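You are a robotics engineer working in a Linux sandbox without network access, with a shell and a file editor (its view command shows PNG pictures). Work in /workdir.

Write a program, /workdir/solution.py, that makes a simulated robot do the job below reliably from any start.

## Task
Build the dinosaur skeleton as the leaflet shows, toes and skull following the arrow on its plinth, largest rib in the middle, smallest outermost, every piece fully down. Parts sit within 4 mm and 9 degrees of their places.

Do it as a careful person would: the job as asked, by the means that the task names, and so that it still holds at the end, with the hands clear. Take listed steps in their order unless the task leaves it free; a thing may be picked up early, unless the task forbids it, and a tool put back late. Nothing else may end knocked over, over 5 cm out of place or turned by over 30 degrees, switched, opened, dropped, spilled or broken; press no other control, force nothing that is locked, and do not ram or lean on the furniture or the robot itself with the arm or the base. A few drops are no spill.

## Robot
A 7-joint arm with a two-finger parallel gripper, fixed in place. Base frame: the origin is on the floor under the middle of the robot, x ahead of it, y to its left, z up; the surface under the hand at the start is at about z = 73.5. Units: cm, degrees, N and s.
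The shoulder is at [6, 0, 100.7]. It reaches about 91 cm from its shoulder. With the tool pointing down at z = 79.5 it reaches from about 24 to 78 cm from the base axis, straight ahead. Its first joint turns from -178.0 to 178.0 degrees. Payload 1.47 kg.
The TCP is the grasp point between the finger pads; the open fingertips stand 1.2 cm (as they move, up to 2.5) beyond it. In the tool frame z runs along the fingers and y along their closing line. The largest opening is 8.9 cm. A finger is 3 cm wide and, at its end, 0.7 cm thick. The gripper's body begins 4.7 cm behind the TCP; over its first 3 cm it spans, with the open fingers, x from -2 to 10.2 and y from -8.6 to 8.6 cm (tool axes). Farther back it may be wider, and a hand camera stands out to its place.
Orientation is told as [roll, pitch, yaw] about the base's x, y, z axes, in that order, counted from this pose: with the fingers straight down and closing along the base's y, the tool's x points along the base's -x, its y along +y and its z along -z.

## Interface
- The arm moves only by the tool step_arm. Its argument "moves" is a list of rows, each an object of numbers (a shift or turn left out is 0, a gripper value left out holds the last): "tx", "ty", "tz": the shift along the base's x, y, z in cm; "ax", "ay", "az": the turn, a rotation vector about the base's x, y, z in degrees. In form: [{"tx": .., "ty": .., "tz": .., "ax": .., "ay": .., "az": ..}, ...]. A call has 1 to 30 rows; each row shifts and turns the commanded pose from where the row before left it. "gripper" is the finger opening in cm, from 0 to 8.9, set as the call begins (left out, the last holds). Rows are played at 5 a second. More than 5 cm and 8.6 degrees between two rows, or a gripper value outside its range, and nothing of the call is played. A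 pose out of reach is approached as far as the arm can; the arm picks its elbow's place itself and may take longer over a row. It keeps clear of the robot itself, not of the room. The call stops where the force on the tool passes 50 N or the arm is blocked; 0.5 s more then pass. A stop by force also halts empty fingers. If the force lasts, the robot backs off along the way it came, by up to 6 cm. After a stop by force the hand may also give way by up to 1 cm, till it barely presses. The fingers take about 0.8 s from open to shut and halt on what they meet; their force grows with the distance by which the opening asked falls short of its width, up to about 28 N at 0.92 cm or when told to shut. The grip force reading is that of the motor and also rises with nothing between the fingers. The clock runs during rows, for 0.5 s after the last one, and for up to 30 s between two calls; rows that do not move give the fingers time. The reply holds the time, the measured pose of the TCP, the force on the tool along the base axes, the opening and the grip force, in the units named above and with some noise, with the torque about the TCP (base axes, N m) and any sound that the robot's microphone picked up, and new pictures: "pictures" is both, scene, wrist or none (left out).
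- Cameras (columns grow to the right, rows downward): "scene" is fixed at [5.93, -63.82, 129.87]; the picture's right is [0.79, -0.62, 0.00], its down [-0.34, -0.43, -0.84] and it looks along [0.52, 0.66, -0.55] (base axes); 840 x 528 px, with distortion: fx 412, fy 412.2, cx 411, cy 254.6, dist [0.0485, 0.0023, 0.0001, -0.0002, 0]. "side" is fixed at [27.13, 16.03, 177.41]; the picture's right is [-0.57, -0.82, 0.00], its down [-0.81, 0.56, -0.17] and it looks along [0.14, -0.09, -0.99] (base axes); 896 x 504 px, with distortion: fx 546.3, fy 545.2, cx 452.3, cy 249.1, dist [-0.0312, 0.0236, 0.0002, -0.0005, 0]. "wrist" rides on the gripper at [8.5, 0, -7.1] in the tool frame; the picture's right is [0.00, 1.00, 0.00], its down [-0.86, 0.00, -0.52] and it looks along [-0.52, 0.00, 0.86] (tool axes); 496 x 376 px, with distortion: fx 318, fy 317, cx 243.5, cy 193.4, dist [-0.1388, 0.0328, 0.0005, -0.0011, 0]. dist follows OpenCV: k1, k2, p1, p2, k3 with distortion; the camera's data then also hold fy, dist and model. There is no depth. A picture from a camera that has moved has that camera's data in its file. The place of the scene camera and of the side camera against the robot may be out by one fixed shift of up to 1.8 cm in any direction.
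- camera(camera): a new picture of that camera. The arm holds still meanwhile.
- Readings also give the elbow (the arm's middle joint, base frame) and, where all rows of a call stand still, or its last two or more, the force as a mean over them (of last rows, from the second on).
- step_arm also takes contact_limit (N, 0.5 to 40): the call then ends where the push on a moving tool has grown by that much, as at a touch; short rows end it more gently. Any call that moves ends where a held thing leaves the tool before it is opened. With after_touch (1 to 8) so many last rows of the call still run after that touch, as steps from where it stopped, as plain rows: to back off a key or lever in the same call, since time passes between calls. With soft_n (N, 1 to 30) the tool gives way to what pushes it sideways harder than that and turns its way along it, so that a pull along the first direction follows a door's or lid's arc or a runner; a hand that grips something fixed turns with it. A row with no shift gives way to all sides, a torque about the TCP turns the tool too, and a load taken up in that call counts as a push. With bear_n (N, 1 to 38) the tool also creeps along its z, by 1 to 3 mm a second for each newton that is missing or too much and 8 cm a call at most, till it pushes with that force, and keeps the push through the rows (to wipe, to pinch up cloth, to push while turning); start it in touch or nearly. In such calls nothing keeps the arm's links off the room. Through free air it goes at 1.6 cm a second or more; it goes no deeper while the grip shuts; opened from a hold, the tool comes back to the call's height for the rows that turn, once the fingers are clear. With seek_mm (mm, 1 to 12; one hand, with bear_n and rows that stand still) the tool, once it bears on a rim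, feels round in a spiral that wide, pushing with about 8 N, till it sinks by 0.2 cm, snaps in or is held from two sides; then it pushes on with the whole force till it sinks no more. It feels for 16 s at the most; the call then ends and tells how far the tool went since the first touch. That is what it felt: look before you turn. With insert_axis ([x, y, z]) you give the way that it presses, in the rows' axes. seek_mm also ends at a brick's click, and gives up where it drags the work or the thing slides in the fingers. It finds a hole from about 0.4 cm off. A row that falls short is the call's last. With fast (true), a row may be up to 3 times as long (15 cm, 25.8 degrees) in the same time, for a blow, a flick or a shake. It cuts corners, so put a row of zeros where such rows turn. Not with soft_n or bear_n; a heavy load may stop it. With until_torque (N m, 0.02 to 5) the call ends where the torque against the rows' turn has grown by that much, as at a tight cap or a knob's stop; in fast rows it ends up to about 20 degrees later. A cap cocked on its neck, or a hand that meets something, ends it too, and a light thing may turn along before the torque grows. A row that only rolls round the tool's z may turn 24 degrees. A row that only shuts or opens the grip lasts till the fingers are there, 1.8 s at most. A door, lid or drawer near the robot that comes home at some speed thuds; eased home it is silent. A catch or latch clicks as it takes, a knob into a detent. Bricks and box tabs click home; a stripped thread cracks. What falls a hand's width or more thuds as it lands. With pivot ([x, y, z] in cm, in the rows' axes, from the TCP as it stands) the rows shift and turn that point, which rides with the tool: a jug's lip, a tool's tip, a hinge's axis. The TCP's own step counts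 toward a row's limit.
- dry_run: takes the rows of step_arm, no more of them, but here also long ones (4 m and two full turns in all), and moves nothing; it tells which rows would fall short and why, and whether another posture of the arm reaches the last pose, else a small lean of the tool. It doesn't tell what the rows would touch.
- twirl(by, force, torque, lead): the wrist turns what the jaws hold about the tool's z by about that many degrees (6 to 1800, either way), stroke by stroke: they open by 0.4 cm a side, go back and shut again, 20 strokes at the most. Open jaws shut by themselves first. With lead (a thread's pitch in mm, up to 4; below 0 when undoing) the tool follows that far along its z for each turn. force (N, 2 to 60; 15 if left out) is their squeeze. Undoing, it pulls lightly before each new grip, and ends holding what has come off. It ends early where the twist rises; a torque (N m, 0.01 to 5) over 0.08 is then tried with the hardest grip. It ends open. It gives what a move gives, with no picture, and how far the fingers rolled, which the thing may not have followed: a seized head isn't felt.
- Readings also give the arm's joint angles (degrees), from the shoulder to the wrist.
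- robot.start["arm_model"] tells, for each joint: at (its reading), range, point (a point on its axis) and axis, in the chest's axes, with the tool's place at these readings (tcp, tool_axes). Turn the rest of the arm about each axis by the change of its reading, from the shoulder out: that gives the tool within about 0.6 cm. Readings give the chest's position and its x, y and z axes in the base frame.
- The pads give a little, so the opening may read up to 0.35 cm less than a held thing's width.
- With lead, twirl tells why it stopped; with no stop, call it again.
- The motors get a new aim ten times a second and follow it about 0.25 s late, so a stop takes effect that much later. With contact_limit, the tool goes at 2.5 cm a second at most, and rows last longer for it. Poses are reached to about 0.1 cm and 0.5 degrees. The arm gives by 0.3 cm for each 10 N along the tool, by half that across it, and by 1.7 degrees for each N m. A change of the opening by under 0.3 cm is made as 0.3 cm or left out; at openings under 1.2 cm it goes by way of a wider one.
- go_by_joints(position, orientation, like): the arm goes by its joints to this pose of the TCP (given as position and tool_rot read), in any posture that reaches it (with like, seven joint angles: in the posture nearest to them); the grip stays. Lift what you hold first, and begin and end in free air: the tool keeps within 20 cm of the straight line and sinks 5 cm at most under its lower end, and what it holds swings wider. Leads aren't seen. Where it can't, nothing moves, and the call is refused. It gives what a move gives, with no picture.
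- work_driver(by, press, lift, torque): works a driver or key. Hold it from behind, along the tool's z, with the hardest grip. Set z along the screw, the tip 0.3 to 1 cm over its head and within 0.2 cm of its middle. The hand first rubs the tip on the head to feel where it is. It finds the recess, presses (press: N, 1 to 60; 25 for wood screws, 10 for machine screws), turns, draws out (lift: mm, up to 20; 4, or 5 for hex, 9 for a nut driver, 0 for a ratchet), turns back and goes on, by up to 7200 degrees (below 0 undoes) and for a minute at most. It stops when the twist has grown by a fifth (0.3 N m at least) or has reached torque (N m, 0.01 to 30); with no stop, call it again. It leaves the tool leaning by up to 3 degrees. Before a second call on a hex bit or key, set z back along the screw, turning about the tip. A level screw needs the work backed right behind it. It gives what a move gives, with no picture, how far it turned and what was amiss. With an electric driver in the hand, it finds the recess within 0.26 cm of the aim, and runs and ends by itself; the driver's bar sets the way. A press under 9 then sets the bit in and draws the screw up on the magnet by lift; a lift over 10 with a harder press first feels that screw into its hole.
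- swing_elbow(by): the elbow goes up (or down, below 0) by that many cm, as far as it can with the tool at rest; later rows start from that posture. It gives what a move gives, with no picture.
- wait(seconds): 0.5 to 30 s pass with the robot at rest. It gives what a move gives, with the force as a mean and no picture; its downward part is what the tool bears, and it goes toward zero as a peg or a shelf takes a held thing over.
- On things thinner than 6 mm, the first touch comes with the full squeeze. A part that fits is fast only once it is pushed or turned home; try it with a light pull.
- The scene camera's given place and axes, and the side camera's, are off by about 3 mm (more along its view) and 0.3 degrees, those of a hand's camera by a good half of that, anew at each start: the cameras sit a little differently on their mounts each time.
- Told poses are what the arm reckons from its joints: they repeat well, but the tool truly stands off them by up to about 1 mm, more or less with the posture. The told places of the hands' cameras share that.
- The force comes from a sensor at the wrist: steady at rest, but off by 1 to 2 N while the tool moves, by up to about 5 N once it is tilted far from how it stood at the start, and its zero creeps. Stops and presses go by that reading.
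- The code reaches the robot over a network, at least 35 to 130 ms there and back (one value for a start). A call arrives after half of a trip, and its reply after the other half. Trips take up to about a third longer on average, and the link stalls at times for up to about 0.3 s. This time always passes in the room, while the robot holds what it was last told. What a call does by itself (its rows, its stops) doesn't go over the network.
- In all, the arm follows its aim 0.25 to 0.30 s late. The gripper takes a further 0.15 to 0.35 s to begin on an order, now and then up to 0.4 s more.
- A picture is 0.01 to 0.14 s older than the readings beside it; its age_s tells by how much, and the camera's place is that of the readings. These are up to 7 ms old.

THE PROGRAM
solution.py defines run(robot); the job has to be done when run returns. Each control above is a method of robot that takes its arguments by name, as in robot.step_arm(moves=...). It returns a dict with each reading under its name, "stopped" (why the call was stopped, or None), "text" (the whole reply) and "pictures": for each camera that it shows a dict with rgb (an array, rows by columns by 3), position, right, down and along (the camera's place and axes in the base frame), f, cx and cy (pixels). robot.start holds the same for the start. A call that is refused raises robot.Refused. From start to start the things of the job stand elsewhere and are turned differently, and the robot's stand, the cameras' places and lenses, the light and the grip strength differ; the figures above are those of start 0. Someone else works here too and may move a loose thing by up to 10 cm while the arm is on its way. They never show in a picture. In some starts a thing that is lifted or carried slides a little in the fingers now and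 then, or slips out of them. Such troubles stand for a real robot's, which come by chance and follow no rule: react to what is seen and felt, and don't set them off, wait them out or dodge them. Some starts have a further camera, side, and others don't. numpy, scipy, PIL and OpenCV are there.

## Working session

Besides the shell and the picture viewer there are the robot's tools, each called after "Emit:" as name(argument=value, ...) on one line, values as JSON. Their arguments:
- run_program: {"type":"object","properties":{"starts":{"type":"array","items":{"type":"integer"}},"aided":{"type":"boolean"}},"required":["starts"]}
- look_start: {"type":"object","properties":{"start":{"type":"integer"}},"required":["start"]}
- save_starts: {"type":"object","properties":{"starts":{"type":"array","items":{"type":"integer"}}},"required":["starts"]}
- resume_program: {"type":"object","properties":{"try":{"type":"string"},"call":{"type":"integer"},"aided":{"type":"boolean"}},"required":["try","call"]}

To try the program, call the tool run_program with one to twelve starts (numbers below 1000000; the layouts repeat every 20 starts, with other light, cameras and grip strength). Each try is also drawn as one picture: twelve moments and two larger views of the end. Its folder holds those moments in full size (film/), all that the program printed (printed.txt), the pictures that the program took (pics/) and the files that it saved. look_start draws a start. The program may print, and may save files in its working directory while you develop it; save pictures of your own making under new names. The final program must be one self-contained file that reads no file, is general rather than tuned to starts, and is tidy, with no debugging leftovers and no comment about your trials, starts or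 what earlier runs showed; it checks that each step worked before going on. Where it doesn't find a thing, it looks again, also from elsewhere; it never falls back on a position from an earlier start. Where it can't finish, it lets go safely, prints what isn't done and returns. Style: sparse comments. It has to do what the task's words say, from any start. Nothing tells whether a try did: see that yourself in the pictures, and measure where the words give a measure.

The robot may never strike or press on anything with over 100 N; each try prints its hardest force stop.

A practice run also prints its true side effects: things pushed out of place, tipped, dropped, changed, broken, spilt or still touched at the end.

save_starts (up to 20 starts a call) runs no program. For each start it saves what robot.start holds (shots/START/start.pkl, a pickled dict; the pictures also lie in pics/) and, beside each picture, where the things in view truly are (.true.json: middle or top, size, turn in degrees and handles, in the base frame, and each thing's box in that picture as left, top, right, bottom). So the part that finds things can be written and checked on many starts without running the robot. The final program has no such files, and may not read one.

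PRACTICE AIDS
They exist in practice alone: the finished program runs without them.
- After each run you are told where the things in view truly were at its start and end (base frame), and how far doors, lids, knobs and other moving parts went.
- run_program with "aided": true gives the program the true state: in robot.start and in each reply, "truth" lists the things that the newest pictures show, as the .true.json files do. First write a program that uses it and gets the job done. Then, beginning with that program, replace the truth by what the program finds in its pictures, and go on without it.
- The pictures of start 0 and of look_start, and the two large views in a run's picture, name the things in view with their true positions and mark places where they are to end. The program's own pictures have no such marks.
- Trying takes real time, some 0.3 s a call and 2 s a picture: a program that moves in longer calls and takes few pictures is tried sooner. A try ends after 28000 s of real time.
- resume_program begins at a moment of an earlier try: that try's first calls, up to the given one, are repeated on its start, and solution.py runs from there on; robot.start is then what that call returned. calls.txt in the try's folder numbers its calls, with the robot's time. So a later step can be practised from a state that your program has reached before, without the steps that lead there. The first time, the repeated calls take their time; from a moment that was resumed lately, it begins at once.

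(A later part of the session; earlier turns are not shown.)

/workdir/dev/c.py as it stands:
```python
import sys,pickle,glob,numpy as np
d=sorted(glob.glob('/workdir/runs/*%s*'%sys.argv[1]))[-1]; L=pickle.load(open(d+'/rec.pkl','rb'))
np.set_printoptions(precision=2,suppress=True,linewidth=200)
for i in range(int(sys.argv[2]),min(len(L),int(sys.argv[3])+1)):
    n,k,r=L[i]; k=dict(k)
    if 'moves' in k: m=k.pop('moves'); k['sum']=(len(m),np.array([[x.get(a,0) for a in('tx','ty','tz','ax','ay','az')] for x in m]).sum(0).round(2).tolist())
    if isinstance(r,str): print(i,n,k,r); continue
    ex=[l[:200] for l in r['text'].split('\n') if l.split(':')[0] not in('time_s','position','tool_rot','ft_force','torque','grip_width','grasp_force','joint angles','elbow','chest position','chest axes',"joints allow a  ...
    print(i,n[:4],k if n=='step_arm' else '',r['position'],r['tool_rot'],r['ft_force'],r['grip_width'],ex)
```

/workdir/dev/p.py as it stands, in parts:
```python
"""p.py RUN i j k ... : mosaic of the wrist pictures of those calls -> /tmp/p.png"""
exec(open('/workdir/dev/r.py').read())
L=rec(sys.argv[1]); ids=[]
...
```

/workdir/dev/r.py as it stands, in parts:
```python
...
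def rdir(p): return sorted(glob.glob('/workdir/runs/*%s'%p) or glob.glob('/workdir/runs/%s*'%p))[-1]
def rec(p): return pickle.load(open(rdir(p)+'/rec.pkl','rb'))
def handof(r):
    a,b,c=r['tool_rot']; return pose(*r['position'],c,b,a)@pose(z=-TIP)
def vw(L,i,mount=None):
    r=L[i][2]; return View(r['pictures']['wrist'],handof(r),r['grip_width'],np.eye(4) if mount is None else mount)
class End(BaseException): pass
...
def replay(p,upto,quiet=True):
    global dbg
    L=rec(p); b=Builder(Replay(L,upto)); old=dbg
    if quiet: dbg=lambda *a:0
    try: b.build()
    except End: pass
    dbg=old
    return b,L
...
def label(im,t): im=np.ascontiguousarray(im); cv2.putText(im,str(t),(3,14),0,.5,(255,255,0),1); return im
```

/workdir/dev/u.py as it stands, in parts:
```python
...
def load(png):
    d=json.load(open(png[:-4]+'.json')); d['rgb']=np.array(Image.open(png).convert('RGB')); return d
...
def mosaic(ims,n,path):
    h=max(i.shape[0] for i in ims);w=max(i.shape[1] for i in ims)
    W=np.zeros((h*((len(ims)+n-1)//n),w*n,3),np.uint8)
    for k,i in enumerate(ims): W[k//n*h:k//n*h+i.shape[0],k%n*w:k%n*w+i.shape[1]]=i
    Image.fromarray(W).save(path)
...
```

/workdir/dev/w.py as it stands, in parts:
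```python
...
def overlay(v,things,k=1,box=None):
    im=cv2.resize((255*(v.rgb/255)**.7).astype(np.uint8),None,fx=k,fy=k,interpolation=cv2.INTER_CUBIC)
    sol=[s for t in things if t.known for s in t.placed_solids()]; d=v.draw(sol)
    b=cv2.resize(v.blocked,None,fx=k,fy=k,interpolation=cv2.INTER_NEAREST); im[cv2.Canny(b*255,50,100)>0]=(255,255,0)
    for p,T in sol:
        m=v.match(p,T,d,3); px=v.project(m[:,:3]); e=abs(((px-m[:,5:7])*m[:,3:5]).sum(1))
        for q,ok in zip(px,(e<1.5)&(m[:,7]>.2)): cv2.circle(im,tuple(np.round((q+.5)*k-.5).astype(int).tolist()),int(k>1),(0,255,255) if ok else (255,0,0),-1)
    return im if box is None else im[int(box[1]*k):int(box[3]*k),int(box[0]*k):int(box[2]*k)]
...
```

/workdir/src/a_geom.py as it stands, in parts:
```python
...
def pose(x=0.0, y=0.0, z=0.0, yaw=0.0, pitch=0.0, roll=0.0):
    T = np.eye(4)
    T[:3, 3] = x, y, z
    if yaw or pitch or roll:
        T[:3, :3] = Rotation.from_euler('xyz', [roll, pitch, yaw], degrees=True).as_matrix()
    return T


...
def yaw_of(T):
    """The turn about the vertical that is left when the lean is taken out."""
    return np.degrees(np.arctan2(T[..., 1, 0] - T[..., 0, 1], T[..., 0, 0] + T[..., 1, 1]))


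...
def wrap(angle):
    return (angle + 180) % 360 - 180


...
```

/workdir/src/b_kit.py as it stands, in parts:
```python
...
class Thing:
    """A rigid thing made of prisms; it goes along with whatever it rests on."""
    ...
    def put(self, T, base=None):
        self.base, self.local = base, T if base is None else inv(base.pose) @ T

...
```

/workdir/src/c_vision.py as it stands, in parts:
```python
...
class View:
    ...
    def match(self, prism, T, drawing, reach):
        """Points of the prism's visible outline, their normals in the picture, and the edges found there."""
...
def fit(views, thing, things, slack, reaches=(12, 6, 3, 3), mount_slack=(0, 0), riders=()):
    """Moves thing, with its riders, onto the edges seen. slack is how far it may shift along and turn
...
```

```bash
cd /workdir && cat > dev/s.sh <<'E'
#!/bin/bash
# compact per-piece summary
for d in runs/$1*; do echo "## $d"; awk '/=====/{printf "\n%s %s%s:", $1,$4,substr($5,1,1)} /in hand/{printf " sl %s(%s)", $5,$6} /gripped/{printf " g%s",$4} / down /{gsub(/[\[\]]/," "); printf " dn %s %s", $7, ($NF=="True")?"T":""} /inspect/{gsub(/[\[\]]/," ");printf " in(%s) %s",$4,$7} /DROPPED|TRUE|calibrate|Trouble:/{printf " %s",$0}' $d/log.txt; echo; done
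E
chmod +x dev/s.sh; for s in 201 202 204 205; do dev/s.sh 015_start$s; done; grep -h "DROPPED\|TRUE" runs/015*/log.txt; for s in 206 207 209 210; do grep -B4 Traceback runs/015_start$s/log.txt | cut -c1-160; done
```

```text
## runs/015_start201
 [28 50] calibrate 6 1.0 [ 0.12 -0.09  0.08 -0.01 -0.04 -0.06] [28.53 43.85 73.49 -9.45  0.    0.  ]
[28 thinl: g0.48 sl 0.2(0.95) dn 0.88 T in(0.95) 0.2
[46 thinl: g0.48 sl 0.15(0.95) dn 0.76 T in(0.92) 0.2
[64 thickl: g0.48 sl 0.25(0.83) dn -0.27  in(0.95) 0.09
[83 thickl: g0.48 sl 0.25(0.87) dn 0.71 T in(0.94) 0.11
[104 crossb: g0.52 sl 0.3(1.0) dn 0.64 T in(0.88) 0.77
[123 crossb: g0.48 sl 0.25(0.96) dn -0.3  in(1.0) -0.02
[140 backbone: g0.48 sl 0(1.0) dn 1.04 T in(0.99) 0.46
[157 larger: g0.52 sl -0.25(1.0) dn 2.61 T in(0.23) -1.88
[175 mediumr: g0.48 sl -0.15(1.0) dn 1.75 T in(0.69) 0.82
[192 mediumr: g0.52 sl -0.1(1.0) dn 1.37 T in(0.93) 0.32
[209 smallr: g0.48 sl -0.3(1.0) dn 1.97 T in(0.15) 1.63
[226 smallr: g0.48 sl 1.1(1.0) dn 1.03 T in(0.95) 0.22
[244 tailb: g0.48 sl -0.05(0.0) dn 0.52  in(0.81) -0.48
[263 tailb: g0.48 sl -0.1(0.0) dn 0.56  in(0.97) -0.15
[280 skull: g1.48 sl 0.05(1.0) dn 1.59 T in(0.03) -0.17
## runs/015_start202
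 [28 46] calibrate 6 1.0 [ 0.05 -0.02 -0.11 -0.14  0.1   0.  ] [  42.58   -0.33   73.49 -156.2     0.      0.  ]
[28 thinl: g0.48 sl -0.3(1.0) dn 0.26 T in(0.93) 0.25
[45 thinl: g0.51 sl -0.2(1.0) dn 0.2 T in(0.86) 0.13
[66 thickl: g0.48 sl -0.3(1.0) dn 1.32 T in(0.93) 0.13
[83 thickl: g0.51 sl -0.3(1.0) dn 0.22 T in(0.88) 0.06
[100 crossb: g0.51 sl 0.6(0.77) dn -0.37  in(1.0) 0.03
[117 crossb: g0.48 sl 0.6(0.86) dn 0.34 T in(0.8) 0.5
[136 backbone: g0.48 sl 0(1.0) dn 1.94 T in(0.78) 0.64
[153 larger: g0.48 sl 0.25(1.0) dn 0.72 T in(0.83) 0.48
[170 mediumr: g0.48 sl 0.25(1.0) dn 0.47 T in(0.92) 0.35
[188 mediumr: g0.48 sl 0.05(0.93) dn 1.61 T in(0.97) 0.66
[206 smallr: g0.48 sl 0.0(1.0) dn 0.69  in(0.96) 0.07
[224 smallr: g0.48 sl -0.1(0.89) dn 1.44 T in(0.91) 0.62
[245 tailb: g0.48 sl 0.1(1.0) dn 1.08 T in(0.65) 0.34
[263 tailb: g0.48 sl 0.2(1.0) dn 1.21 T in(0.84) 0.04
[280 skull: g1.47 sl -0.2(0.33) dn 0.99 T in(0.07) 1.28
## runs/015_start204
 [28 51] calibrate 6 1.0 [-0.05 -0.1   0.09  0.01  0.35 -0.18] [40.26 35.58 73.42 94.9   0.    0.  ]
[28 thinl: g0.48 sl 0.0(1.0) dn -0.18  in(0.82) 0.07
[48 thinl: g0.48 sl -0.05(1.0) dn -0.07 T in(0.93) 0.2
[70 thickl: g0.48 sl 0.0(1.0) dn 0.99 T in(0.94) 0.06
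[87 thickl: g0.48 sl 0.2(1.0) dn -0.14 T in(0.97) 0.12
[104 crossb: g0.48 sl 0.2(0.89) dn -0.22 T in(0.98) -0.02
[119 crossb: g0.48 sl 0.2(0.92) dn -0.19  in(1.0) 0.02
[139 backbone: g0.48 sl 0(1.0) dn 0.06 T in(1.0) -0.06
[156 larger: g0.48 sl -0.1(1.0) dn 0.45 T in(0.98) -0.
[175 mediumr: g0.53 sl 0.2(1.0) dn 0.32  in(0.99) -0.
[196 mediumr: g0.48 sl 0.05(1.0) dn 0.32  in(1.0) -0.01
[213 smallr: g0.48 sl -0.15(1.0) dn 0.69  in(1.0) -0.01
[233 smallr: g0.48 sl 0.65(1.0) dn -0.09  in(1.0) 0.03
[253 tailb: g0.48 sl -0.05(0.0) dn 0.55  in(1.0) -0.08
[271 tailb: g0.48 sl 0.05(0.0) dn 0.49  in(1.0) 0.
[288 skull: g1.48 sl -0.1(0.67) dn 0.92 T in(0.06) -0.49
## runs/015_start205
 [28 49] calibrate 6 1.0 [ 0.03  0.02  0.44  0.16  0.03 -0.15] [ 35.8   26.34  73.5  -62.75   0.     0.  ]
[28 thinl: g0.48 sl 0.25(0.91) dn 0.65 T in(0.84) 0.17
[46 thinl: g0.48 sl 0.5(0.96) dn 1.58 T in(0.14) -0.33
[68 thickl: g0.48 sl 0.25(1.0) dn 0.8 T in(0.94) 0.09
[86 thickl: g0.48 sl 0.2(1.0) dn -0.18 T in(0.96) 0.08
[105 crossb: g0.48 sl 0.45(0.89) dn 1.73 T in(0.37) 0.84
[122 crossb: g0.48 sl 0.5(0.83) dn -0.28  in(1.0) -0.01
[139 backbone: g0.48 sl 0(0.95) dn 0.01 T in(0.85) -0.3
[156 larger: g0.48 sl 1.9(1.0) dn 0.29 T in(0.49) -0.63
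[173 mediumr: g0.48 sl 0.1(1.0) dn 1.01 T in(0.08) -0.
[193 mediumr: g0.48 sl 0.1(1.0) dn 0.54  in(0.27) 0.1
[211 smallr: g0.48 sl -0.15(1.0) dn 0.9 T in(0.23) 1.15
[228 smallr: g0.48 sl 1.0(1.0) dn -0.28  in(0.22) 0.45
[247 tailb: g0.48 [257 474] DROPPED 12 tail bone dt 2.0 from [62.94  0.94 75.72] at [57.62  6.17 79.75] to [29.93 37.71 81.18] [275 504] TRUE [64.7, 5.8, 75.7] -40.0 119 [73.3, 78.0] away 7.09
[169 308] DROPPED 7 large rib dt 1.9 from [ 44.67 -26.33  80.66] at [ 43.76 -21.35  91.14] to [39.35  2.72 78.78]
[187 338] TRUE [44.6, -25.1, 78.7] -94.0 0 [74.3, 83.1] away 3.85
[257 474] DROPPED 12 tail bone dt 2.0 from [62.94  0.94 75.72] at [57.62  6.17 79.75] to [29.93 37.71 81.18]
[275 504] TRUE [64.7, 5.8, 75.7] -40.0 119 [73.3, 78.0] away 7.09
[116 210]   inspect 0.86 [ 0.   -0.03 -0.02  0.12  0.41 -1.06]
[116 210] ===== cross bar
[121 218]   track rib rack 0.91 [ 0.05 -0.01 -0.03  0.07]
[124 223]   gripped 1.0 [ 0.01  0.01 -0.15 -0.19  0.1   0.1 ]
[124 223] Traceback (most recent call last):
[82 155]   track plinth 0.98 [ 0.   -0.01 -0.02  0.05]
[82 155]   inspect 0.95 [-0.    0.01  0.13 -0.24  0.08 -0.12]
[82 155] ===== thick leg
[84 160] travel [ 26.96  69.66  84.73 -35.77   0.     0.  ] [ 73.8  70.4  -4.4  21.3   4.   88.4 -69.3] 
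[84 160] Traceback (most recent call last):
[104 179]   inspect 0.99 [-0.01 -0.06  0.15  0.18  0.27  0.68]
[104 179] ===== cross bar
[109 187]   track rib rack 0.91 [-0.29 -0.13  0.25 -0.19]
[112 192]   gripped 1.08 [-0.    0.08  0.    0.1   0.2   0.1 ]
[112 192] Traceback (most recent call last):
[104 185]   inspect 0.86 [-0.02  0.01  0.02  0.32 -0.14 -0.01]
[104 185] ===== cross bar
[109 193]   track rib rack 0.9 [-0.33  0.21  0.26  0.07]
[112 198]   gripped 1.08 [-0.06 -0.08  0.01  0.04  0.2  -0.1 ]
[112 198] Traceback (most recent call last):
```

```bash
cd /workdir && sed -n '/^\[117/,/^\[136/p' runs/015_start202/log.txt | cut -c1-120; cat > /tmp/t.py <<'E'
exec(open('/workdir/dev/r.py').read())
ims=[]
L=rec('015_start202')
ids=[i for i in range(118,137) if L[i][1].get('pictures')]
print(ids)
for i in ids:
    b,L=replay('015_start202',i)
    v=vw(L,i,b.mount); ims.append(overlay(v,b.things,2,(80,20,460,300)))
mosaic(ims,2,'/tmp/p.png')
E
python3 /tmp/t.py
```

```text
[117 207]   track plinth 1.0 [0.   0.04 0.02 0.06]
[117 207]   inspect 1.0 [-0.02 -0.02  0.03 -0.13  0.03  0.12]
[117 207] ===== cross bar
[122 215]   track rib rack 0.92 [ 0.05  0.09 -0.03 -0.25]
[126 220]   gripped 0.48 [ 0.03  0.04  0.06 -0.25 -0.2  -0.2 ]
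[127 221]   track rib rack 0.86 [-0.08 -0.02  0.03  0.05]
[129 226]   track plinth 1.0 [-0.    0.05  0.05 -0.02]
[129 226]   in hand 0.6 0.86 [-0.   -0.04 -0.6 ]
[129 226]   support 0.95 [ 0.01 -0.03 -0.  ]
[129 226]   support 0.83 [ 0.01  0.05 -0.  ]
[131 229]   entry [-0.02 -0.03 -0.02  0.05  0.2  -0.4 ]
[132 232]   down -0.3 [ 0.04  0.09  0.34  0.05  0.1  -0.4 ] True
[136 238]   track plinth 0.97 [ 0.02 -0.02 -0.01  0.06]
[122, 127, 129, 136]
```

View /tmp/p.png

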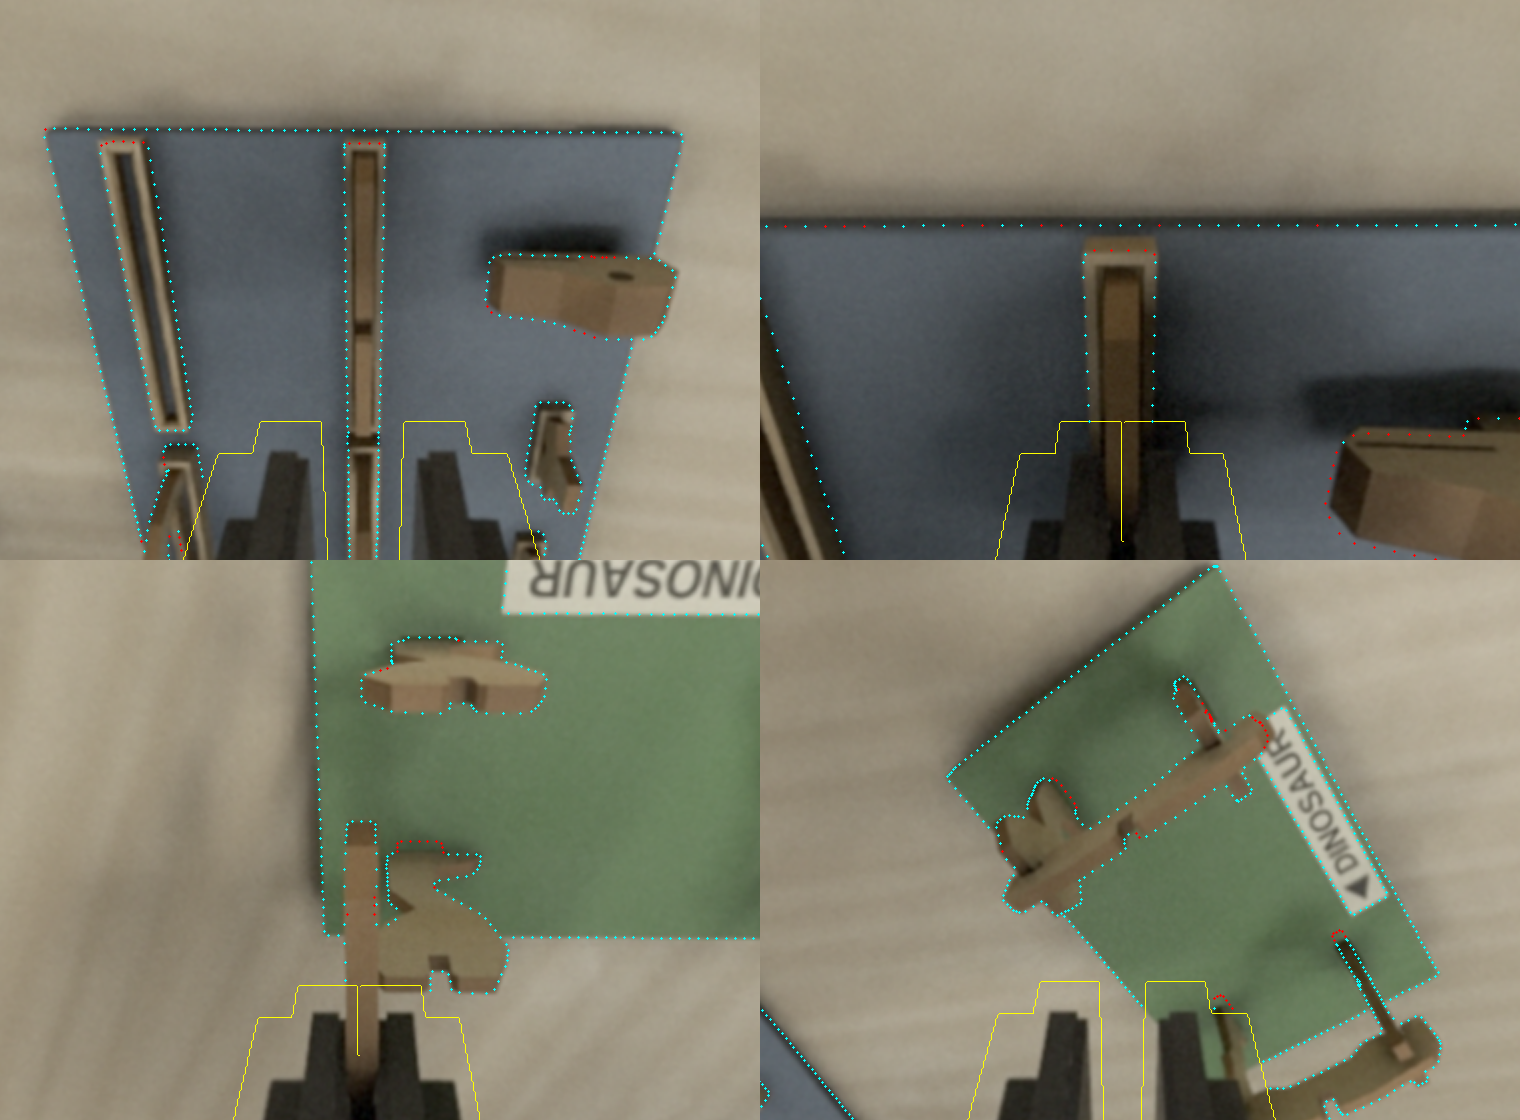

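```bash
cd /workdir && cat > dev/ev1.py <<'E'
exec(open('/workdir/dev/r.py').read())
import re
dbg=lambda *a:0
def steps(d):
    out=[];cur=None
    for l in open(d+'/log.txt'):
        m=re.match(r'\[(\d+) ',l)
        if not m: continue
        i=int(m.group(1))
        if '=====' in l: cur={'r':[]}; out.append(cur)
        elif 'rack' in l and 'track' in l and 'plinth' not in l: cur['r'].append(i)
        elif 'in hand' in l: cur['h']=i
        elif 'inspect' in l: cur['i']=i
    return [c for c in out if 'h' in c]
res={}
for p in ['014_start1']+['015_start%d'%n for n in range(200,212)]:
    S=steps(rdir(p))
    for var in ('sockets','riders','riders z'):
        b,L=replay(p,29)
        for r in b.racks:
            r.local[2,3]=b.table
        row=[]
        for piece,s in zip(b.pieces,S):
            rack=piece.base; full=rack.solids
            wood=Thing('w',full[1:]); wood.put(rack.pose); rack.put(rack.pose,wood); rack.solids=full[:1]
            riders=[q for q in b.pieces if q.base is rack and q.name not in('skull','backbone')] if var!='sockets' else []
            V=[vw(L,i,b.mount) for i in s['r'][-2:]]
            fit(V[:1],wood,b.things+[wood],[1,1,0.05*(var=='riders z'),0,0,3],riders=riders)
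            sc=fit(V,wood,b.things+[wood],[1,1,0.05*(var=='riders z'),0,0,3],(6,3,3),riders=riders)
            rack.put(rack.pose); rack.solids=full
            b.arm.state=L[s['r'][-1]][2]
            loc=inv(b.arm.hand)@piece.pose; yerr=loc[1,3]; yawerr=wrap(2*yaw_of(loc))/2
            piece.base,piece.local=b.arm,pose(loc[0,3],0,loc[2,3],round(yaw_of(loc)/180)*180)
            piece.local=pose(pitch=np.degrees(loc[0,2]))@pose(*(loc[:3,3]@pose(pitch=np.degrees(loc[0,2]))[:3,:3]*[1,0,1]),round(yaw_of(loc)/180)*180)
            b.arm.state=L[s['h']][2]; v=vw(L,s['h'],b.mount); l0=piece.local.copy()
            sc2=fit([v],piece,b.things,[0.5,0.1,0,0,0,0],(10,6,3,3))
            row.append((sc,yerr,yawerr,*(piece.local-l0)[:2,3]))
            piece.put(piece.seat.pose,b.plinth)
        row=np.array(row); res[p,var]=row
        with np.printoptions(precision=1): print(p[-3:],var[:8].ljust(8),'x mm',' '.join('%4.1f'%x for x in row[:,3]*10),'| y %.1f+-%.1f yh %.1f sc %.2f'%(row[:,1].mean()*10,row[:,1].std()*10,np.median(row[:,4])*10,row[:,0].min()))
E
python3 dev/ev1.py
```

```text
rt1 sockets  x mm -0.1 -0.0 -0.4  0.4  0.3  1.0  1.9 -0.7 -0.3 -0.4  0.2 -1.3  0.0  0.0  1.3 | y -0.1+-0.3 yh -0.2 sc 0.79
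rt1 riders   x mm  0.0  0.0 -0.4  0.4 -0.7 -0.1  1.9 -0.6 -0.2 -0.4  0.2 -1.4  0.0  0.0  1.3 | y -0.1+-0.3 yh -0.2 sc 0.79
rt1 riders z x mm -0.0  0.0 -0.4  0.4 -0.7  0.2  1.3 -0.6 -0.2 -0.5 -0.8 -1.4  0.0  0.0  1.3 | y -0.1+-0.3 yh -0.2 sc 0.80
200 sockets  x mm  0.7  0.3  0.6  0.8  0.0  0.0 -1.5 | y -0.1+-0.3 yh 0.4 sc 0.70
200 riders   x mm  0.9  0.4  0.7  0.7  0.4  0.4 -1.5 | y -0.2+-0.3 yh 0.5 sc 0.70
200 riders z x mm  0.9  0.1  0.4  0.6  0.5  0.4 -1.7 | y -0.1+-0.3 yh 0.5 sc 0.69
201 sockets  x mm -1.1 -1.0 -1.4 -1.6  1.1  1.3  2.3  0.3  0.3  0.0  1.4 -1.8  0.0  0.0 -0.2 | y 0.2+-0.3 yh 0.2 sc 0.80
201 riders   x mm -1.0 -1.0 -1.4 -1.6  0.2  1.3  2.3  0.3  0.3 -0.1  1.5 -1.8  0.0  0.0 -0.2 | y 0.2+-0.3 yh 0.2 sc 0.80
201 riders z x mm -1.4 -1.0 -1.4 -1.6  0.2  1.3  1.9  0.3  0.3 -0.1  1.4 -1.8  0.0  0.0 -0.3 | y 0.2+-0.3 yh 0.2 sc 0.80
202 sockets  x mm  1.7  1.5  1.4  1.6  0.4 -0.1  1.1 -0.9 -0.9 -0.3  0.2 -0.3 -0.8 -0.8  0.1 | y -0.0+-0.3 yh -0.2 sc 0.76
202 riders   x mm  1.6  1.5  1.4  1.6 -0.7 -1.0  1.1 -0.7 -0.8 -0.4  0.2 -0.3 -0.8 -0.8  0.1 | y -0.1+-0.3 yh -0.2 sc 0.76
202 riders z x mm  1.5  1.6  1.4  1.6 -0.8 -1.0  1.1 -0.7 -0.7 -0.4 -0.5 -0.3 -0.7 -0.8 -0.3 | y -0.2+-0.4 yh -0.2 sc 0.79
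203 sockets  x mm -0.9 -1.3  1.4  1.1  1.3  1.7 -0.6 -0.1  0.7 -0.5  1.9  1.7  0.0  0.0  0.4 | y 0.0+-0.3 yh 0.1 sc 0.73
203 riders   x mm -1.0 -1.3  1.4  1.0  0.0  0.2 -0.5  0.2  0.8 -0.5  1.9 -1.0  0.0  0.0  0.4 | y -0.0+-0.3 yh 0.1 sc 0.74
203 riders z x mm -1.2 -1.3  1.3  1.2 -0.1  0.3 -0.5  0.2  0.8 -0.4  0.8  1.9  0.0  0.0  0.6 | y -0.1+-0.3 yh 0.1 sc 0.72
204 sockets  x mm -0.7 -0.4 -0.3 -0.8  1.7  1.0  1.1  0.1 -0.5 -0.3  1.2 -0.5  0.0  0.0  0.3 | y -0.1+-0.4 yh -0.3 sc 0.73
204 riders   x mm -0.8 -0.4 -0.3 -0.7  0.4  0.1  1.3  0.2 -0.4 -0.3  1.3 -0.5  0.3  0.0  0.3 | y -0.1+-0.3 yh -0.5 sc 0.73
204 riders z x mm -0.8 -0.4 -0.3 -0.7  0.3  0.2  0.7  0.2 -0.5 -0.3  0.3 -0.5  0.0  0.0  0.4 | y -0.1+-0.3 yh -0.4 sc 0.78
205 sockets  x mm -2.4 -3.4 -1.4 -0.7  0.8  0.3 -1.5 -0.6 -0.3 -0.1  0.8  2.5 | y 0.1+-0.3 yh -0.1 sc 0.79
205 riders   x mm -2.3 -3.4 -1.4 -0.7 -0.1  0.3 -1.5 -0.6 -0.3 -0.1  0.8  2.5 | y 0.1+-0.3 yh -0.1 sc 0.79
205 riders z x mm -2.3 -3.4 -1.4 -0.8 -0.1  0.3 -2.7 -0.5 -0.3 -0.1  0.1  2.2 | y 0.1+-0.3 yh -0.1 sc 0.79
206 sockets  x mm -2.0 -2.8 -2.2 -2.4  1.2 | y -0.1+-0.3 yh 0.3 sc 0.74
206 riders   x mm -2.0 -2.8 -2.2 -2.3 -0.1 | y -0.1+-0.4 yh 0.3 sc 0.75
206 riders z x mm -2.1 -2.8 -2.2 -2.4  0.6 | y -0.2+-0.4 yh 0.3 sc 0.83
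207 sockets  x mm  0.1  0.7  0.2 | y 0.2+-0.1 yh -0.3 sc 0.80
207 riders   x mm  0.0  0.8  0.3 | y 0.3+-0.1 yh -0.3 sc 0.85
207 riders z x mm  0.0  0.8  0.3 | y 0.2+-0.1 yh -0.3 sc 0.84
208 sockets  x mm -1.4 -1.1  0.9  0.6  0.9  0.5 -0.1 -0.9 -0.0 -0.4  1.5 -0.5 -0.4 -0.3  1.3 | y -0.0+-0.4 yh -0.5 sc 0.80
208 riders   x mm -1.4 -1.1  0.9  0.6  0.1 -0.6 -0.1 -0.8  0.1 -0.3  1.5 -0.4 -0.4 -0.3  1.3 | y -0.0+-0.4 yh -0.5 sc 0.80
208 riders z x mm -1.4 -1.2  0.8  0.7  0.1 -0.5 -0.1 -0.7  0.1 -0.4  0.8 -0.4 -0.4 -0.3  0.2 | y -0.1+-0.4 yh -0.5 sc 0.79
209 sockets  x mm -0.6 -0.3  0.1  0.2 | y 0.0+-0.3 yh -0.4 sc 0.79
209 riders   x mm -0.5 -0.4 -0.0 -0.0 | y -0.1+-0.2 yh -0.4 sc 0.85
209 riders z x mm -0.6 -0.4  0.0  0.0 | y -0.1+-0.2 yh -0.4 sc 0.85
210 sockets  x mm -0.0  0.4  0.5  0.3 | y 0.2+-0.2 yh -0.6 sc 0.97
210 riders   x mm -0.0  0.4  0.5  0.3 | y 0.3+-0.2 yh -0.6 sc 0.93
210 riders z x mm -0.0  0.4  0.5  0.3 | y 0.3+-0.2 yh -0.6 sc 0.93
211 sockets  x mm -0.9 -1.1 -1.3  1.0  0.7  0.2  1.6  0.4  0.5  0.1  1.1 -1.6  0.0  0.0  0.3 | y -0.0+-0.2 yh 0.0 sc 0.79
211 riders   x mm -0.7 -1.1 -1.4  1.1  0.6  0.1  1.6  0.4  0.6  0.1  1.3 -1.6  0.0  0.0  0.3 | y -0.0+-0.2 yh 0.0 sc 0.80
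211 riders z x mm -0.9 -1.1 -1.4  1.1  0.6  0.2  1.6  0.4  0.6  0.1  1.1 -1.7  0.0  0.0  0.5 | y -0.1+-0.2 yh 0.0 sc 0.80
```

```bash
cd /workdir && grep -h calibrate runs/015*/log.txt; cat > /tmp/t.py <<'E'
exec(open('/workdir/dev/ev1.py').read().split('res={}')[0])
ims=[]
for p in ('015_start206','015_start202'):
    S=steps(rdir(p)); b,L=replay(p,29)
    for r in b.racks: r.local[2,3]=b.table
    piece,s=b.pieces[0],S[0]
    rack=piece.base; full=rack.solids
    wood=Thing('w',full[1:]); wood.put(rack.pose); rack.put(rack.pose,wood); rack.solids=full[:1]
    riders=[q for q in b.pieces if q.base is rack and q.name not in('skull','backbone')]
    V=[vw(L,i,b.mount) for i in s['r'][-2:]]
    fit(V[:1],wood,b.things+[wood],[1,1,0,0,0,3],riders=riders)
    sc=fit(V,wood,b.things+[wood],[1,1,0,0,0,3],(6,3,3),riders=riders)
    ims+=[overlay(v,b.things+[wood],2,(140,60,400,280)) for v in V]
    b.arm.state=L[s['r'][-1]][2]; piece.put(piece.pose,b.arm); b.arm.state=L[s['h']][2]
    ims+=[overlay(vw(L,s['h'],b.mount),b.things,2,(140,60,400,280))]
mosaic(ims,3,'/tmp/p.png')
E
python3 /tmp/t.py
```

```text
[28 49] calibrate 6 0.98 [ 0.11 -0.02  0.06  0.13 -0.2   0.11] [  39.38    2.71   73.58 -178.84    0.      0.  ]
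[28 50] calibrate 6 1.0 [ 0.12 -0.09  0.08 -0.01 -0.04 -0.06] [28.53 43.85 73.49 -9.45  0.    0.  ]
[28 46] calibrate 6 1.0 [ 0.05 -0.02 -0.11 -0.14  0.1   0.  ] [  42.58   -0.33   73.49 -156.2     0.      0.  ]
[28 52] calibrate 6 0.97 [ 0.12  0.15 -0.03  0.03 -0.02 -0.16] [ 45.45   7.    73.45 143.4    0.     0.  ]
[28 51] calibrate 6 1.0 [-0.05 -0.1   0.09  0.01  0.35 -0.18] [40.26 35.58 73.42 94.9   0.    0.  ]
[28 49] calibrate 6 1.0 [ 0.03  0.02  0.44  0.16  0.03 -0.15] [ 35.8   26.34  73.5  -62.75   0.     0.  ]
[28 46] calibrate 6 1.0 [-0.04  0.12  0.1   0.09 -0.05 -0.03] [ 38.75  36.19  73.48 -22.6    0.     0.  ]
[28 52] calibrate 6 1.0 [-0.15  0.1  -0.07  0.01  0.17  0.14] [34.85 46.21 73.46 34.36  0.    0.  ]
[28 48] calibrate 6 1.0 [ 0.02 -0.07  0.    0.16 -0.04  0.1 ] [ 32.37  35.77  73.46 169.19   0.     0.  ]
[28 50] calibrate 6 0.98 [ 0.    0.06 -0.14  0.07  0.11 -0.17] [37.54  4.44 73.47 58.41  0.    0.  ]
[28 46] calibrate 6 1.0 [-0.05  0.04 -0.12 -0.18  0.13 -0.23] [ 39.4   38.05  73.38 -84.95   0.     0.  ]
[28 50] calibrate 6 0.99 [-0.14  0.05 -0.13  0.08  0.03 -0.24] [ 32.46  -7.39  73.39 -44.32   0.     0.  ]
```

View /tmp/p.png

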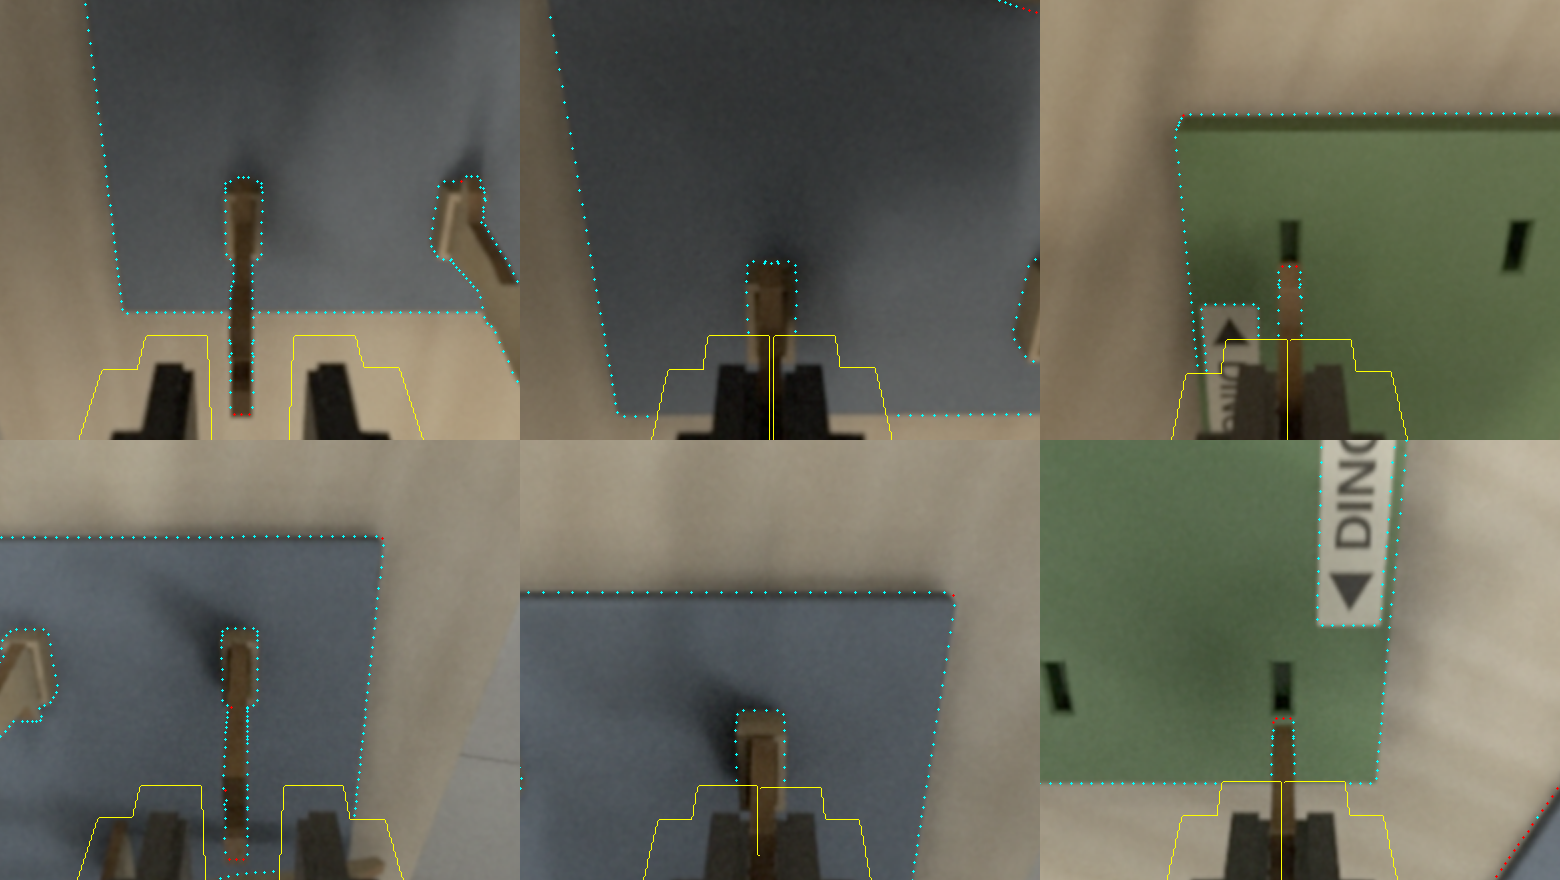

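```bash
cd /workdir && cat > /tmp/t.py <<'E'
exec(open('/workdir/dev/r.py').read())
import re
for p in ['014_start1']+['015_start%d'%n for n in (200,201,202,203,204,205,208,211)]:
    L=rec(p); k=0
    for l in open(rdir(p)+'/log.txt'):
        if '=====' in l: name=l.split('=====')[1].strip(); k+=1
        if ' down ' in l and 'True' in l:
            i=int(l[1:].split()[0]); z=float(l.split('[')[2].split()[2])
            if z<0.5 or (p[-3:] in('201','202') and k>6) or (p[-3:]=='205' and k>4): continue
            R=handof(L[i][2])[:3,:3]
            f=(np.array(L[i][2]['ft_force'])-L[i-1][2]['ft_force'])@R
            print(p[-3:],name,i,z,f.round(1),((np.array(L[i][2]['torque'])-L[i-1][2]['torque'])@R).round(2))
E
python3 /tmp/t.py; python3 dev/c.py 015_start207 83 84; python3 - <<'E'
import pickle
L=pickle.load(open('/workdir/runs/015_start204/rec.pkl','rb'))
print(L[0][2]['arm_model']['range'])
print(L[305][2]['text'])
for i in range(296,306): print(i,L[i][2]['ft_force'],[l for l in L[i][2]['text'].split('\n') if 'mean' in l])
E
sed -n '/^\[288/,$p' runs/015_start204/log.txt
```

```text
rt1 thin leg 42 1.03 [ 0.1  0.  -0.3] [ 0.03  0.01 -0.  ]
rt1 thick leg 101 0.95 [ 0.1  0.  -0.3] [ 0.    0.03 -0.  ]
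200 thin leg 63 1.05 [0.5 0.2 0. ] [-0.02  0.09 -0.02]
201 thin leg 42 0.88 [ 0.1 -0.2  0. ] [0.03 0.01 0.01]
201 thin leg 60 0.76 [0.2 0.4 0.4] [-0.03 -0.04 -0.01]
201 thick leg 100 0.71 [-0.   0.1  0.2] [ 0.   -0.02  0.01]
201 cross bar 119 0.64 [-0.2 -0.1  0.7] [ 0.02 -0.02  0.  ]
202 thick leg 79 1.32 [ 0.3 -0.1 -0.4] [0.02 0.05 0.  ]
204 thick leg 83 0.99 [-0.5  0.1  0.7] [-0.07 -0.09  0.  ]
204 skull 305 0.92 [-0.3 -0.1  1. ] [-0.   -0.01  0.  ]
205 thin leg 42 0.65 [ 0.2 -0.3 -0. ] [ 0.05  0.02 -0.01]
205 thin leg 64 1.58 [ -1.2   2.  -19.5] [0.14 0.18 0.01]
205 thick leg 82 0.8 [ 0.  -0.1 -0.1] [-0.    0.01  0.  ]
208 thin leg 62 0.7 [-0.2  0.2 -0.1] [-0.02 -0.04 -0.02]
208 thick leg 79 1.12 [ 0.3 -0.3  0.3] [ 0.04  0.04 -0.01]
211 thin leg 65 0.82 [-0.4  0.3  0.3] [-0.04 -0.06  0.  ]
211 thick leg 82 0.74 [0.4 0.1 0.2] [-0.04  0.02  0.  ]
211 thick leg 104 1.21 [-0.3 -0.3 -0. ] [ 0.01 -0.03 -0.  ]
211 cross bar 138 0.55 [-0.5 -0.3  0.6] [ 0.04 -0.06  0.  ]
211 medium rib 192 0.61 [0.1 0.2 0.2] [-0.04  0.01 -0.  ]
83 step {'gripper': 2.0, 'sum': (5, [0.0, 0.0, 0.0, 0.0, 0.0, 0.0])} [27.17, 43.15, 91.05] [0.4, -0.2, -90.3] [0.2, 0.1, -0.2] 2.01 ['mean force: [0.12, -0.06, -0.09]']
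84 step {'sum': (13, [-0.21, 26.51, -3.82, 0.01, 0.49, 54.53])} [26.91, 68.29, 87.65] [0.0, -0.1, -38.5] [0.1, -0.1, 0.0] 2.01 ['out of reach, approached as far as the arm can: row 12 (row 12: the arm is stretched; short by 1.4 cm and 2.0 degrees)']
[[-175.0, 175.0], [-116.0, 118.0], [-175.0, 175.0], [-3.0, 181.0], [-175.0, 175.0], [-95.0, 178.0], [-175.0, 175.0]]
time_s: 555.2
position: [39.23, 49.62, 93.95]
tool_rot: [0.0, 0.0, -84.8]
ft_force: [0.4, 0.5, 0.6]
torque: [-0.03, 0.05, -0.01]
grip_width: 1.48
grasp_force: 28.2
joint angles: [49.6, 26.2, 8.3, 86.8, -3.9, 67.3, -36.6]
elbow: [16.8, 13.9, 124.69]
joints allow a turn about the tool's z of: [240.0, -150.0]
chest position: [-0.01, 0.0, 100.7]
chest axes: [[1.0, 0.0, 0.0], [0.0, 1.0, 0.0], [0.0, 0.0, 1.0]]
stopped in row 7: the force on the tool changed by as much as was asked; the commanded pose now lies on the row's line, as far along as the tool got
296 [0.4, 0.1, -0.3] ['mean force: [0.31, 0.07, -0.41]']
297 [0.3, 0.0, -0.4] ['mean force: [0.26, 0.01, -0.43]']
298 [0.5, 0.1, -0.4] []
299 [0.5, 0.2, -0.6] ['mean force: [0.32, 0.01, -0.58]']
300 [0.5, -0.1, -0.4] []
301 [0.4, 0.1, -0.8] []
302 [0.7, -0.2, -0.5] []
303 [0.4, 0.3, -0.5] []
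304 [0.5, 0.2, -0.4] []
305 [0.4, 0.5, 0.6] []
[288 526]   track plinth 0.94 [-0.04  0.01  0.    0.05]
[288 526]   inspect 1.0 [ 0.03  0.05  0.   -1.19 -0.3  -0.31]
[288 526] ===== skull
[293 535]   track rib rack 0.85 [-0.02 -0.08 -0.05  0.08]
[296 540]   gripped 1.48 [ 0.02  0.02 -0.05  0.34  0.4  -0.08]
[297 541]   track rib rack 0.8 [ 0.01 -0.    0.07  0.08]
[299 548]   track plinth 0.99 [ 0.01 -0.06  0.01  0.14]
[299 548]   in hand -0.1 0.67 [ 0.   -0.    0.08]
[299 548]   support 0.7 [ 0.01 -0.19 -0.  ]
[304 553]   entry [ 0.01 -0.07 -0.06  0.15  0.4   0.  ]
[305 555]   down 0.15 [0.01 0.02 0.92 0.15 0.4  0.  ] True
[309 562]   track plinth 0.89 [-0.1   0.04 -0.01 -0.13]
[309 562]   inspect 0.06 [ 0.01 -0.19 -0.49 -0.18  0.04  0.03]
[309 562] cpu 9.6
```

```bash
cd /workdir && python3 dev/c.py 015_start205 57 66 | cut -c1-260; cat > dev/o.py <<'E'
"""o.py RUN:i RUN:i ... overlays after replay -> /tmp/p.png"""
exec(open('/workdir/dev/r.py').read())
ims=[];k=1;box=None
for a in sys.argv[1:]:
    if a=='z': k,box=2,(138,40,398,280); continue
    p,ii=a.split(':')
    for i in map(int,ii.split(',')):
        b,L=replay(p,i); ims.append(label(overlay(vw(L,i,b.mount),b.things,k,box),a[-12:].split(':')[0]+' %d'%i))
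mosaic(ims,min(3,len(ims)),'/tmp/p.png')
E
python3 dev/o.py z 015_start204:299,309 015_start205:58,68 015_start203:294 015_start211:294
```

```text
57 step {'sum': (1, [0.0, 0.0, 0.0, 0.0, -0.0, -0.0])} [35.92, 18.64, 85.75] [0.0, 0.1, 117.3] [0.0, 0.0, 0.0] 0.48 ['mean force: [-0.12, -0.09, 0.15]']
58 step {'pictures': 'wrist', 'sum': (1, [0.0, 0.0, 0.0, 0.0, 0.0, 0.0])} [35.91, 18.64, 85.75] [0.0, 0.1, 117.3] [0.0, 0.0, 0.1] 0.48 ['mean force: [-0.05, -0.02, 0.08]']
59 step {'sum': (3, [0.0, -0.11, -2.05, 0.0, 0.0, -0.13])} [36.15, 18.65, 84.33] [-0.5, -0.2, 117.1] [-0.2, 0.2, 10.2] 0.51 []
60 step {'sum': (1, [-0.28, -0.19, -0.63, 0.0, 0.0, 0.0])} [35.95, 18.55, 83.86] [-0.7, -0.3, 117.2] [-0.7, -0.1, 13.7] 0.48 []
61 step {'sum': (1, [-0.04, -0.02, -0.16, -0.68, 0.44, -0.03])} [35.96, 18.63, 83.86] [-0.5, 0.2, 117.2] [0.3, 1.2, 15.7] 0.48 []
62 step {'sum': (1, [-0.12, -0.12, -0.16, 0.0, 0.0, 0.0])} [35.96, 18.58, 83.85] [-0.5, -0.1, 117.3] [0.6, 2.1, 17.9] 0.48 []
63 step {'sum': (1, [-0.1, -0.1, -0.15, 0.0, 0.0, 0.0])} [35.94, 18.53, 83.83] [-0.6, 0.0, 117.2] [1.1, 1.5, 19.7] 0.48 []
64 step {'contact_limit': 3, 'sum': (9, [0.0, 0.0, -2.13, 0.0, 0.0, 0.0])} [35.88, 18.42, 83.58] [-0.4, 0.1, 117.2] [0.0, -0.5, 0.2] 0.48 ["stopped in row 3: the force on the tool changed by as much as was asked; the commanded pose now lies on the row's line, 
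65 step {'gripper': 1.3, 'sum': (5, [0.0, 0.0, 0.0, 0.0, 0.0, 0.0])} [35.91, 18.45, 83.58] [-0.4, 0.1, 117.2] [-0.2, -0.2, 0.3] 1.29 ['mean force: [-0.19, -0.2, 0.15]']
66 step {'sum': (4, [0.0, 0.0, 3.24, 0.0, 0.0, 0.0])} [35.87, 18.42, 86.8] [-0.4, 0.1, 117.2] [-0.4, 0.0, -0.1] 1.29 []Traceback (most recent call last):
  File "/workdir/dev/o.py", line 8, in <module>
    b,L=replay(p,i); ims.append(label(overlay(vw(L,i,b.mount),b.things,k,box),a[-12:].split(':')[0]+' %d'%i))
                                              ~~^^^^^^^^^^^^^
  File "<string>", line 8, in vw
KeyError: 'wrist'
```

```bash
cd /workdir && grep "in hand" runs/015_start203/log.txt | tail -3;  grep "in hand" runs/015_start211/log.txt | tail -3; grep "in hand" runs/015_start205/log.txt | head -2
```

```text
[257 467]   in hand -0.15 0.0 [0.   0.   0.15]
[274 498]   in hand -0.1 0.0 [0.  0.  0.1]
[295 533]   in hand 0.0 0.5 [ 0.   -0.    0.04]
[258 482]   in hand 0.0 0.0 [ 0. -0. -0.]
[277 517]   in hand 0.1 0.0 [ 0.  -0.  -0.1]
[294 550]   in hand -0.05 0.86 [-0.    0.07  0.09]
[40 75]   in hand 0.25 0.91 [-0.    0.05 -0.44]
[58 110]   in hand 0.5 0.96 [-0.    0.09 -0.64]
```

```bash
cd /workdir && python3 dev/o.py z 015_start204:299,309 015_start205:40,58 015_start203:295 015_start211:277
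```

```text
(no output)
```

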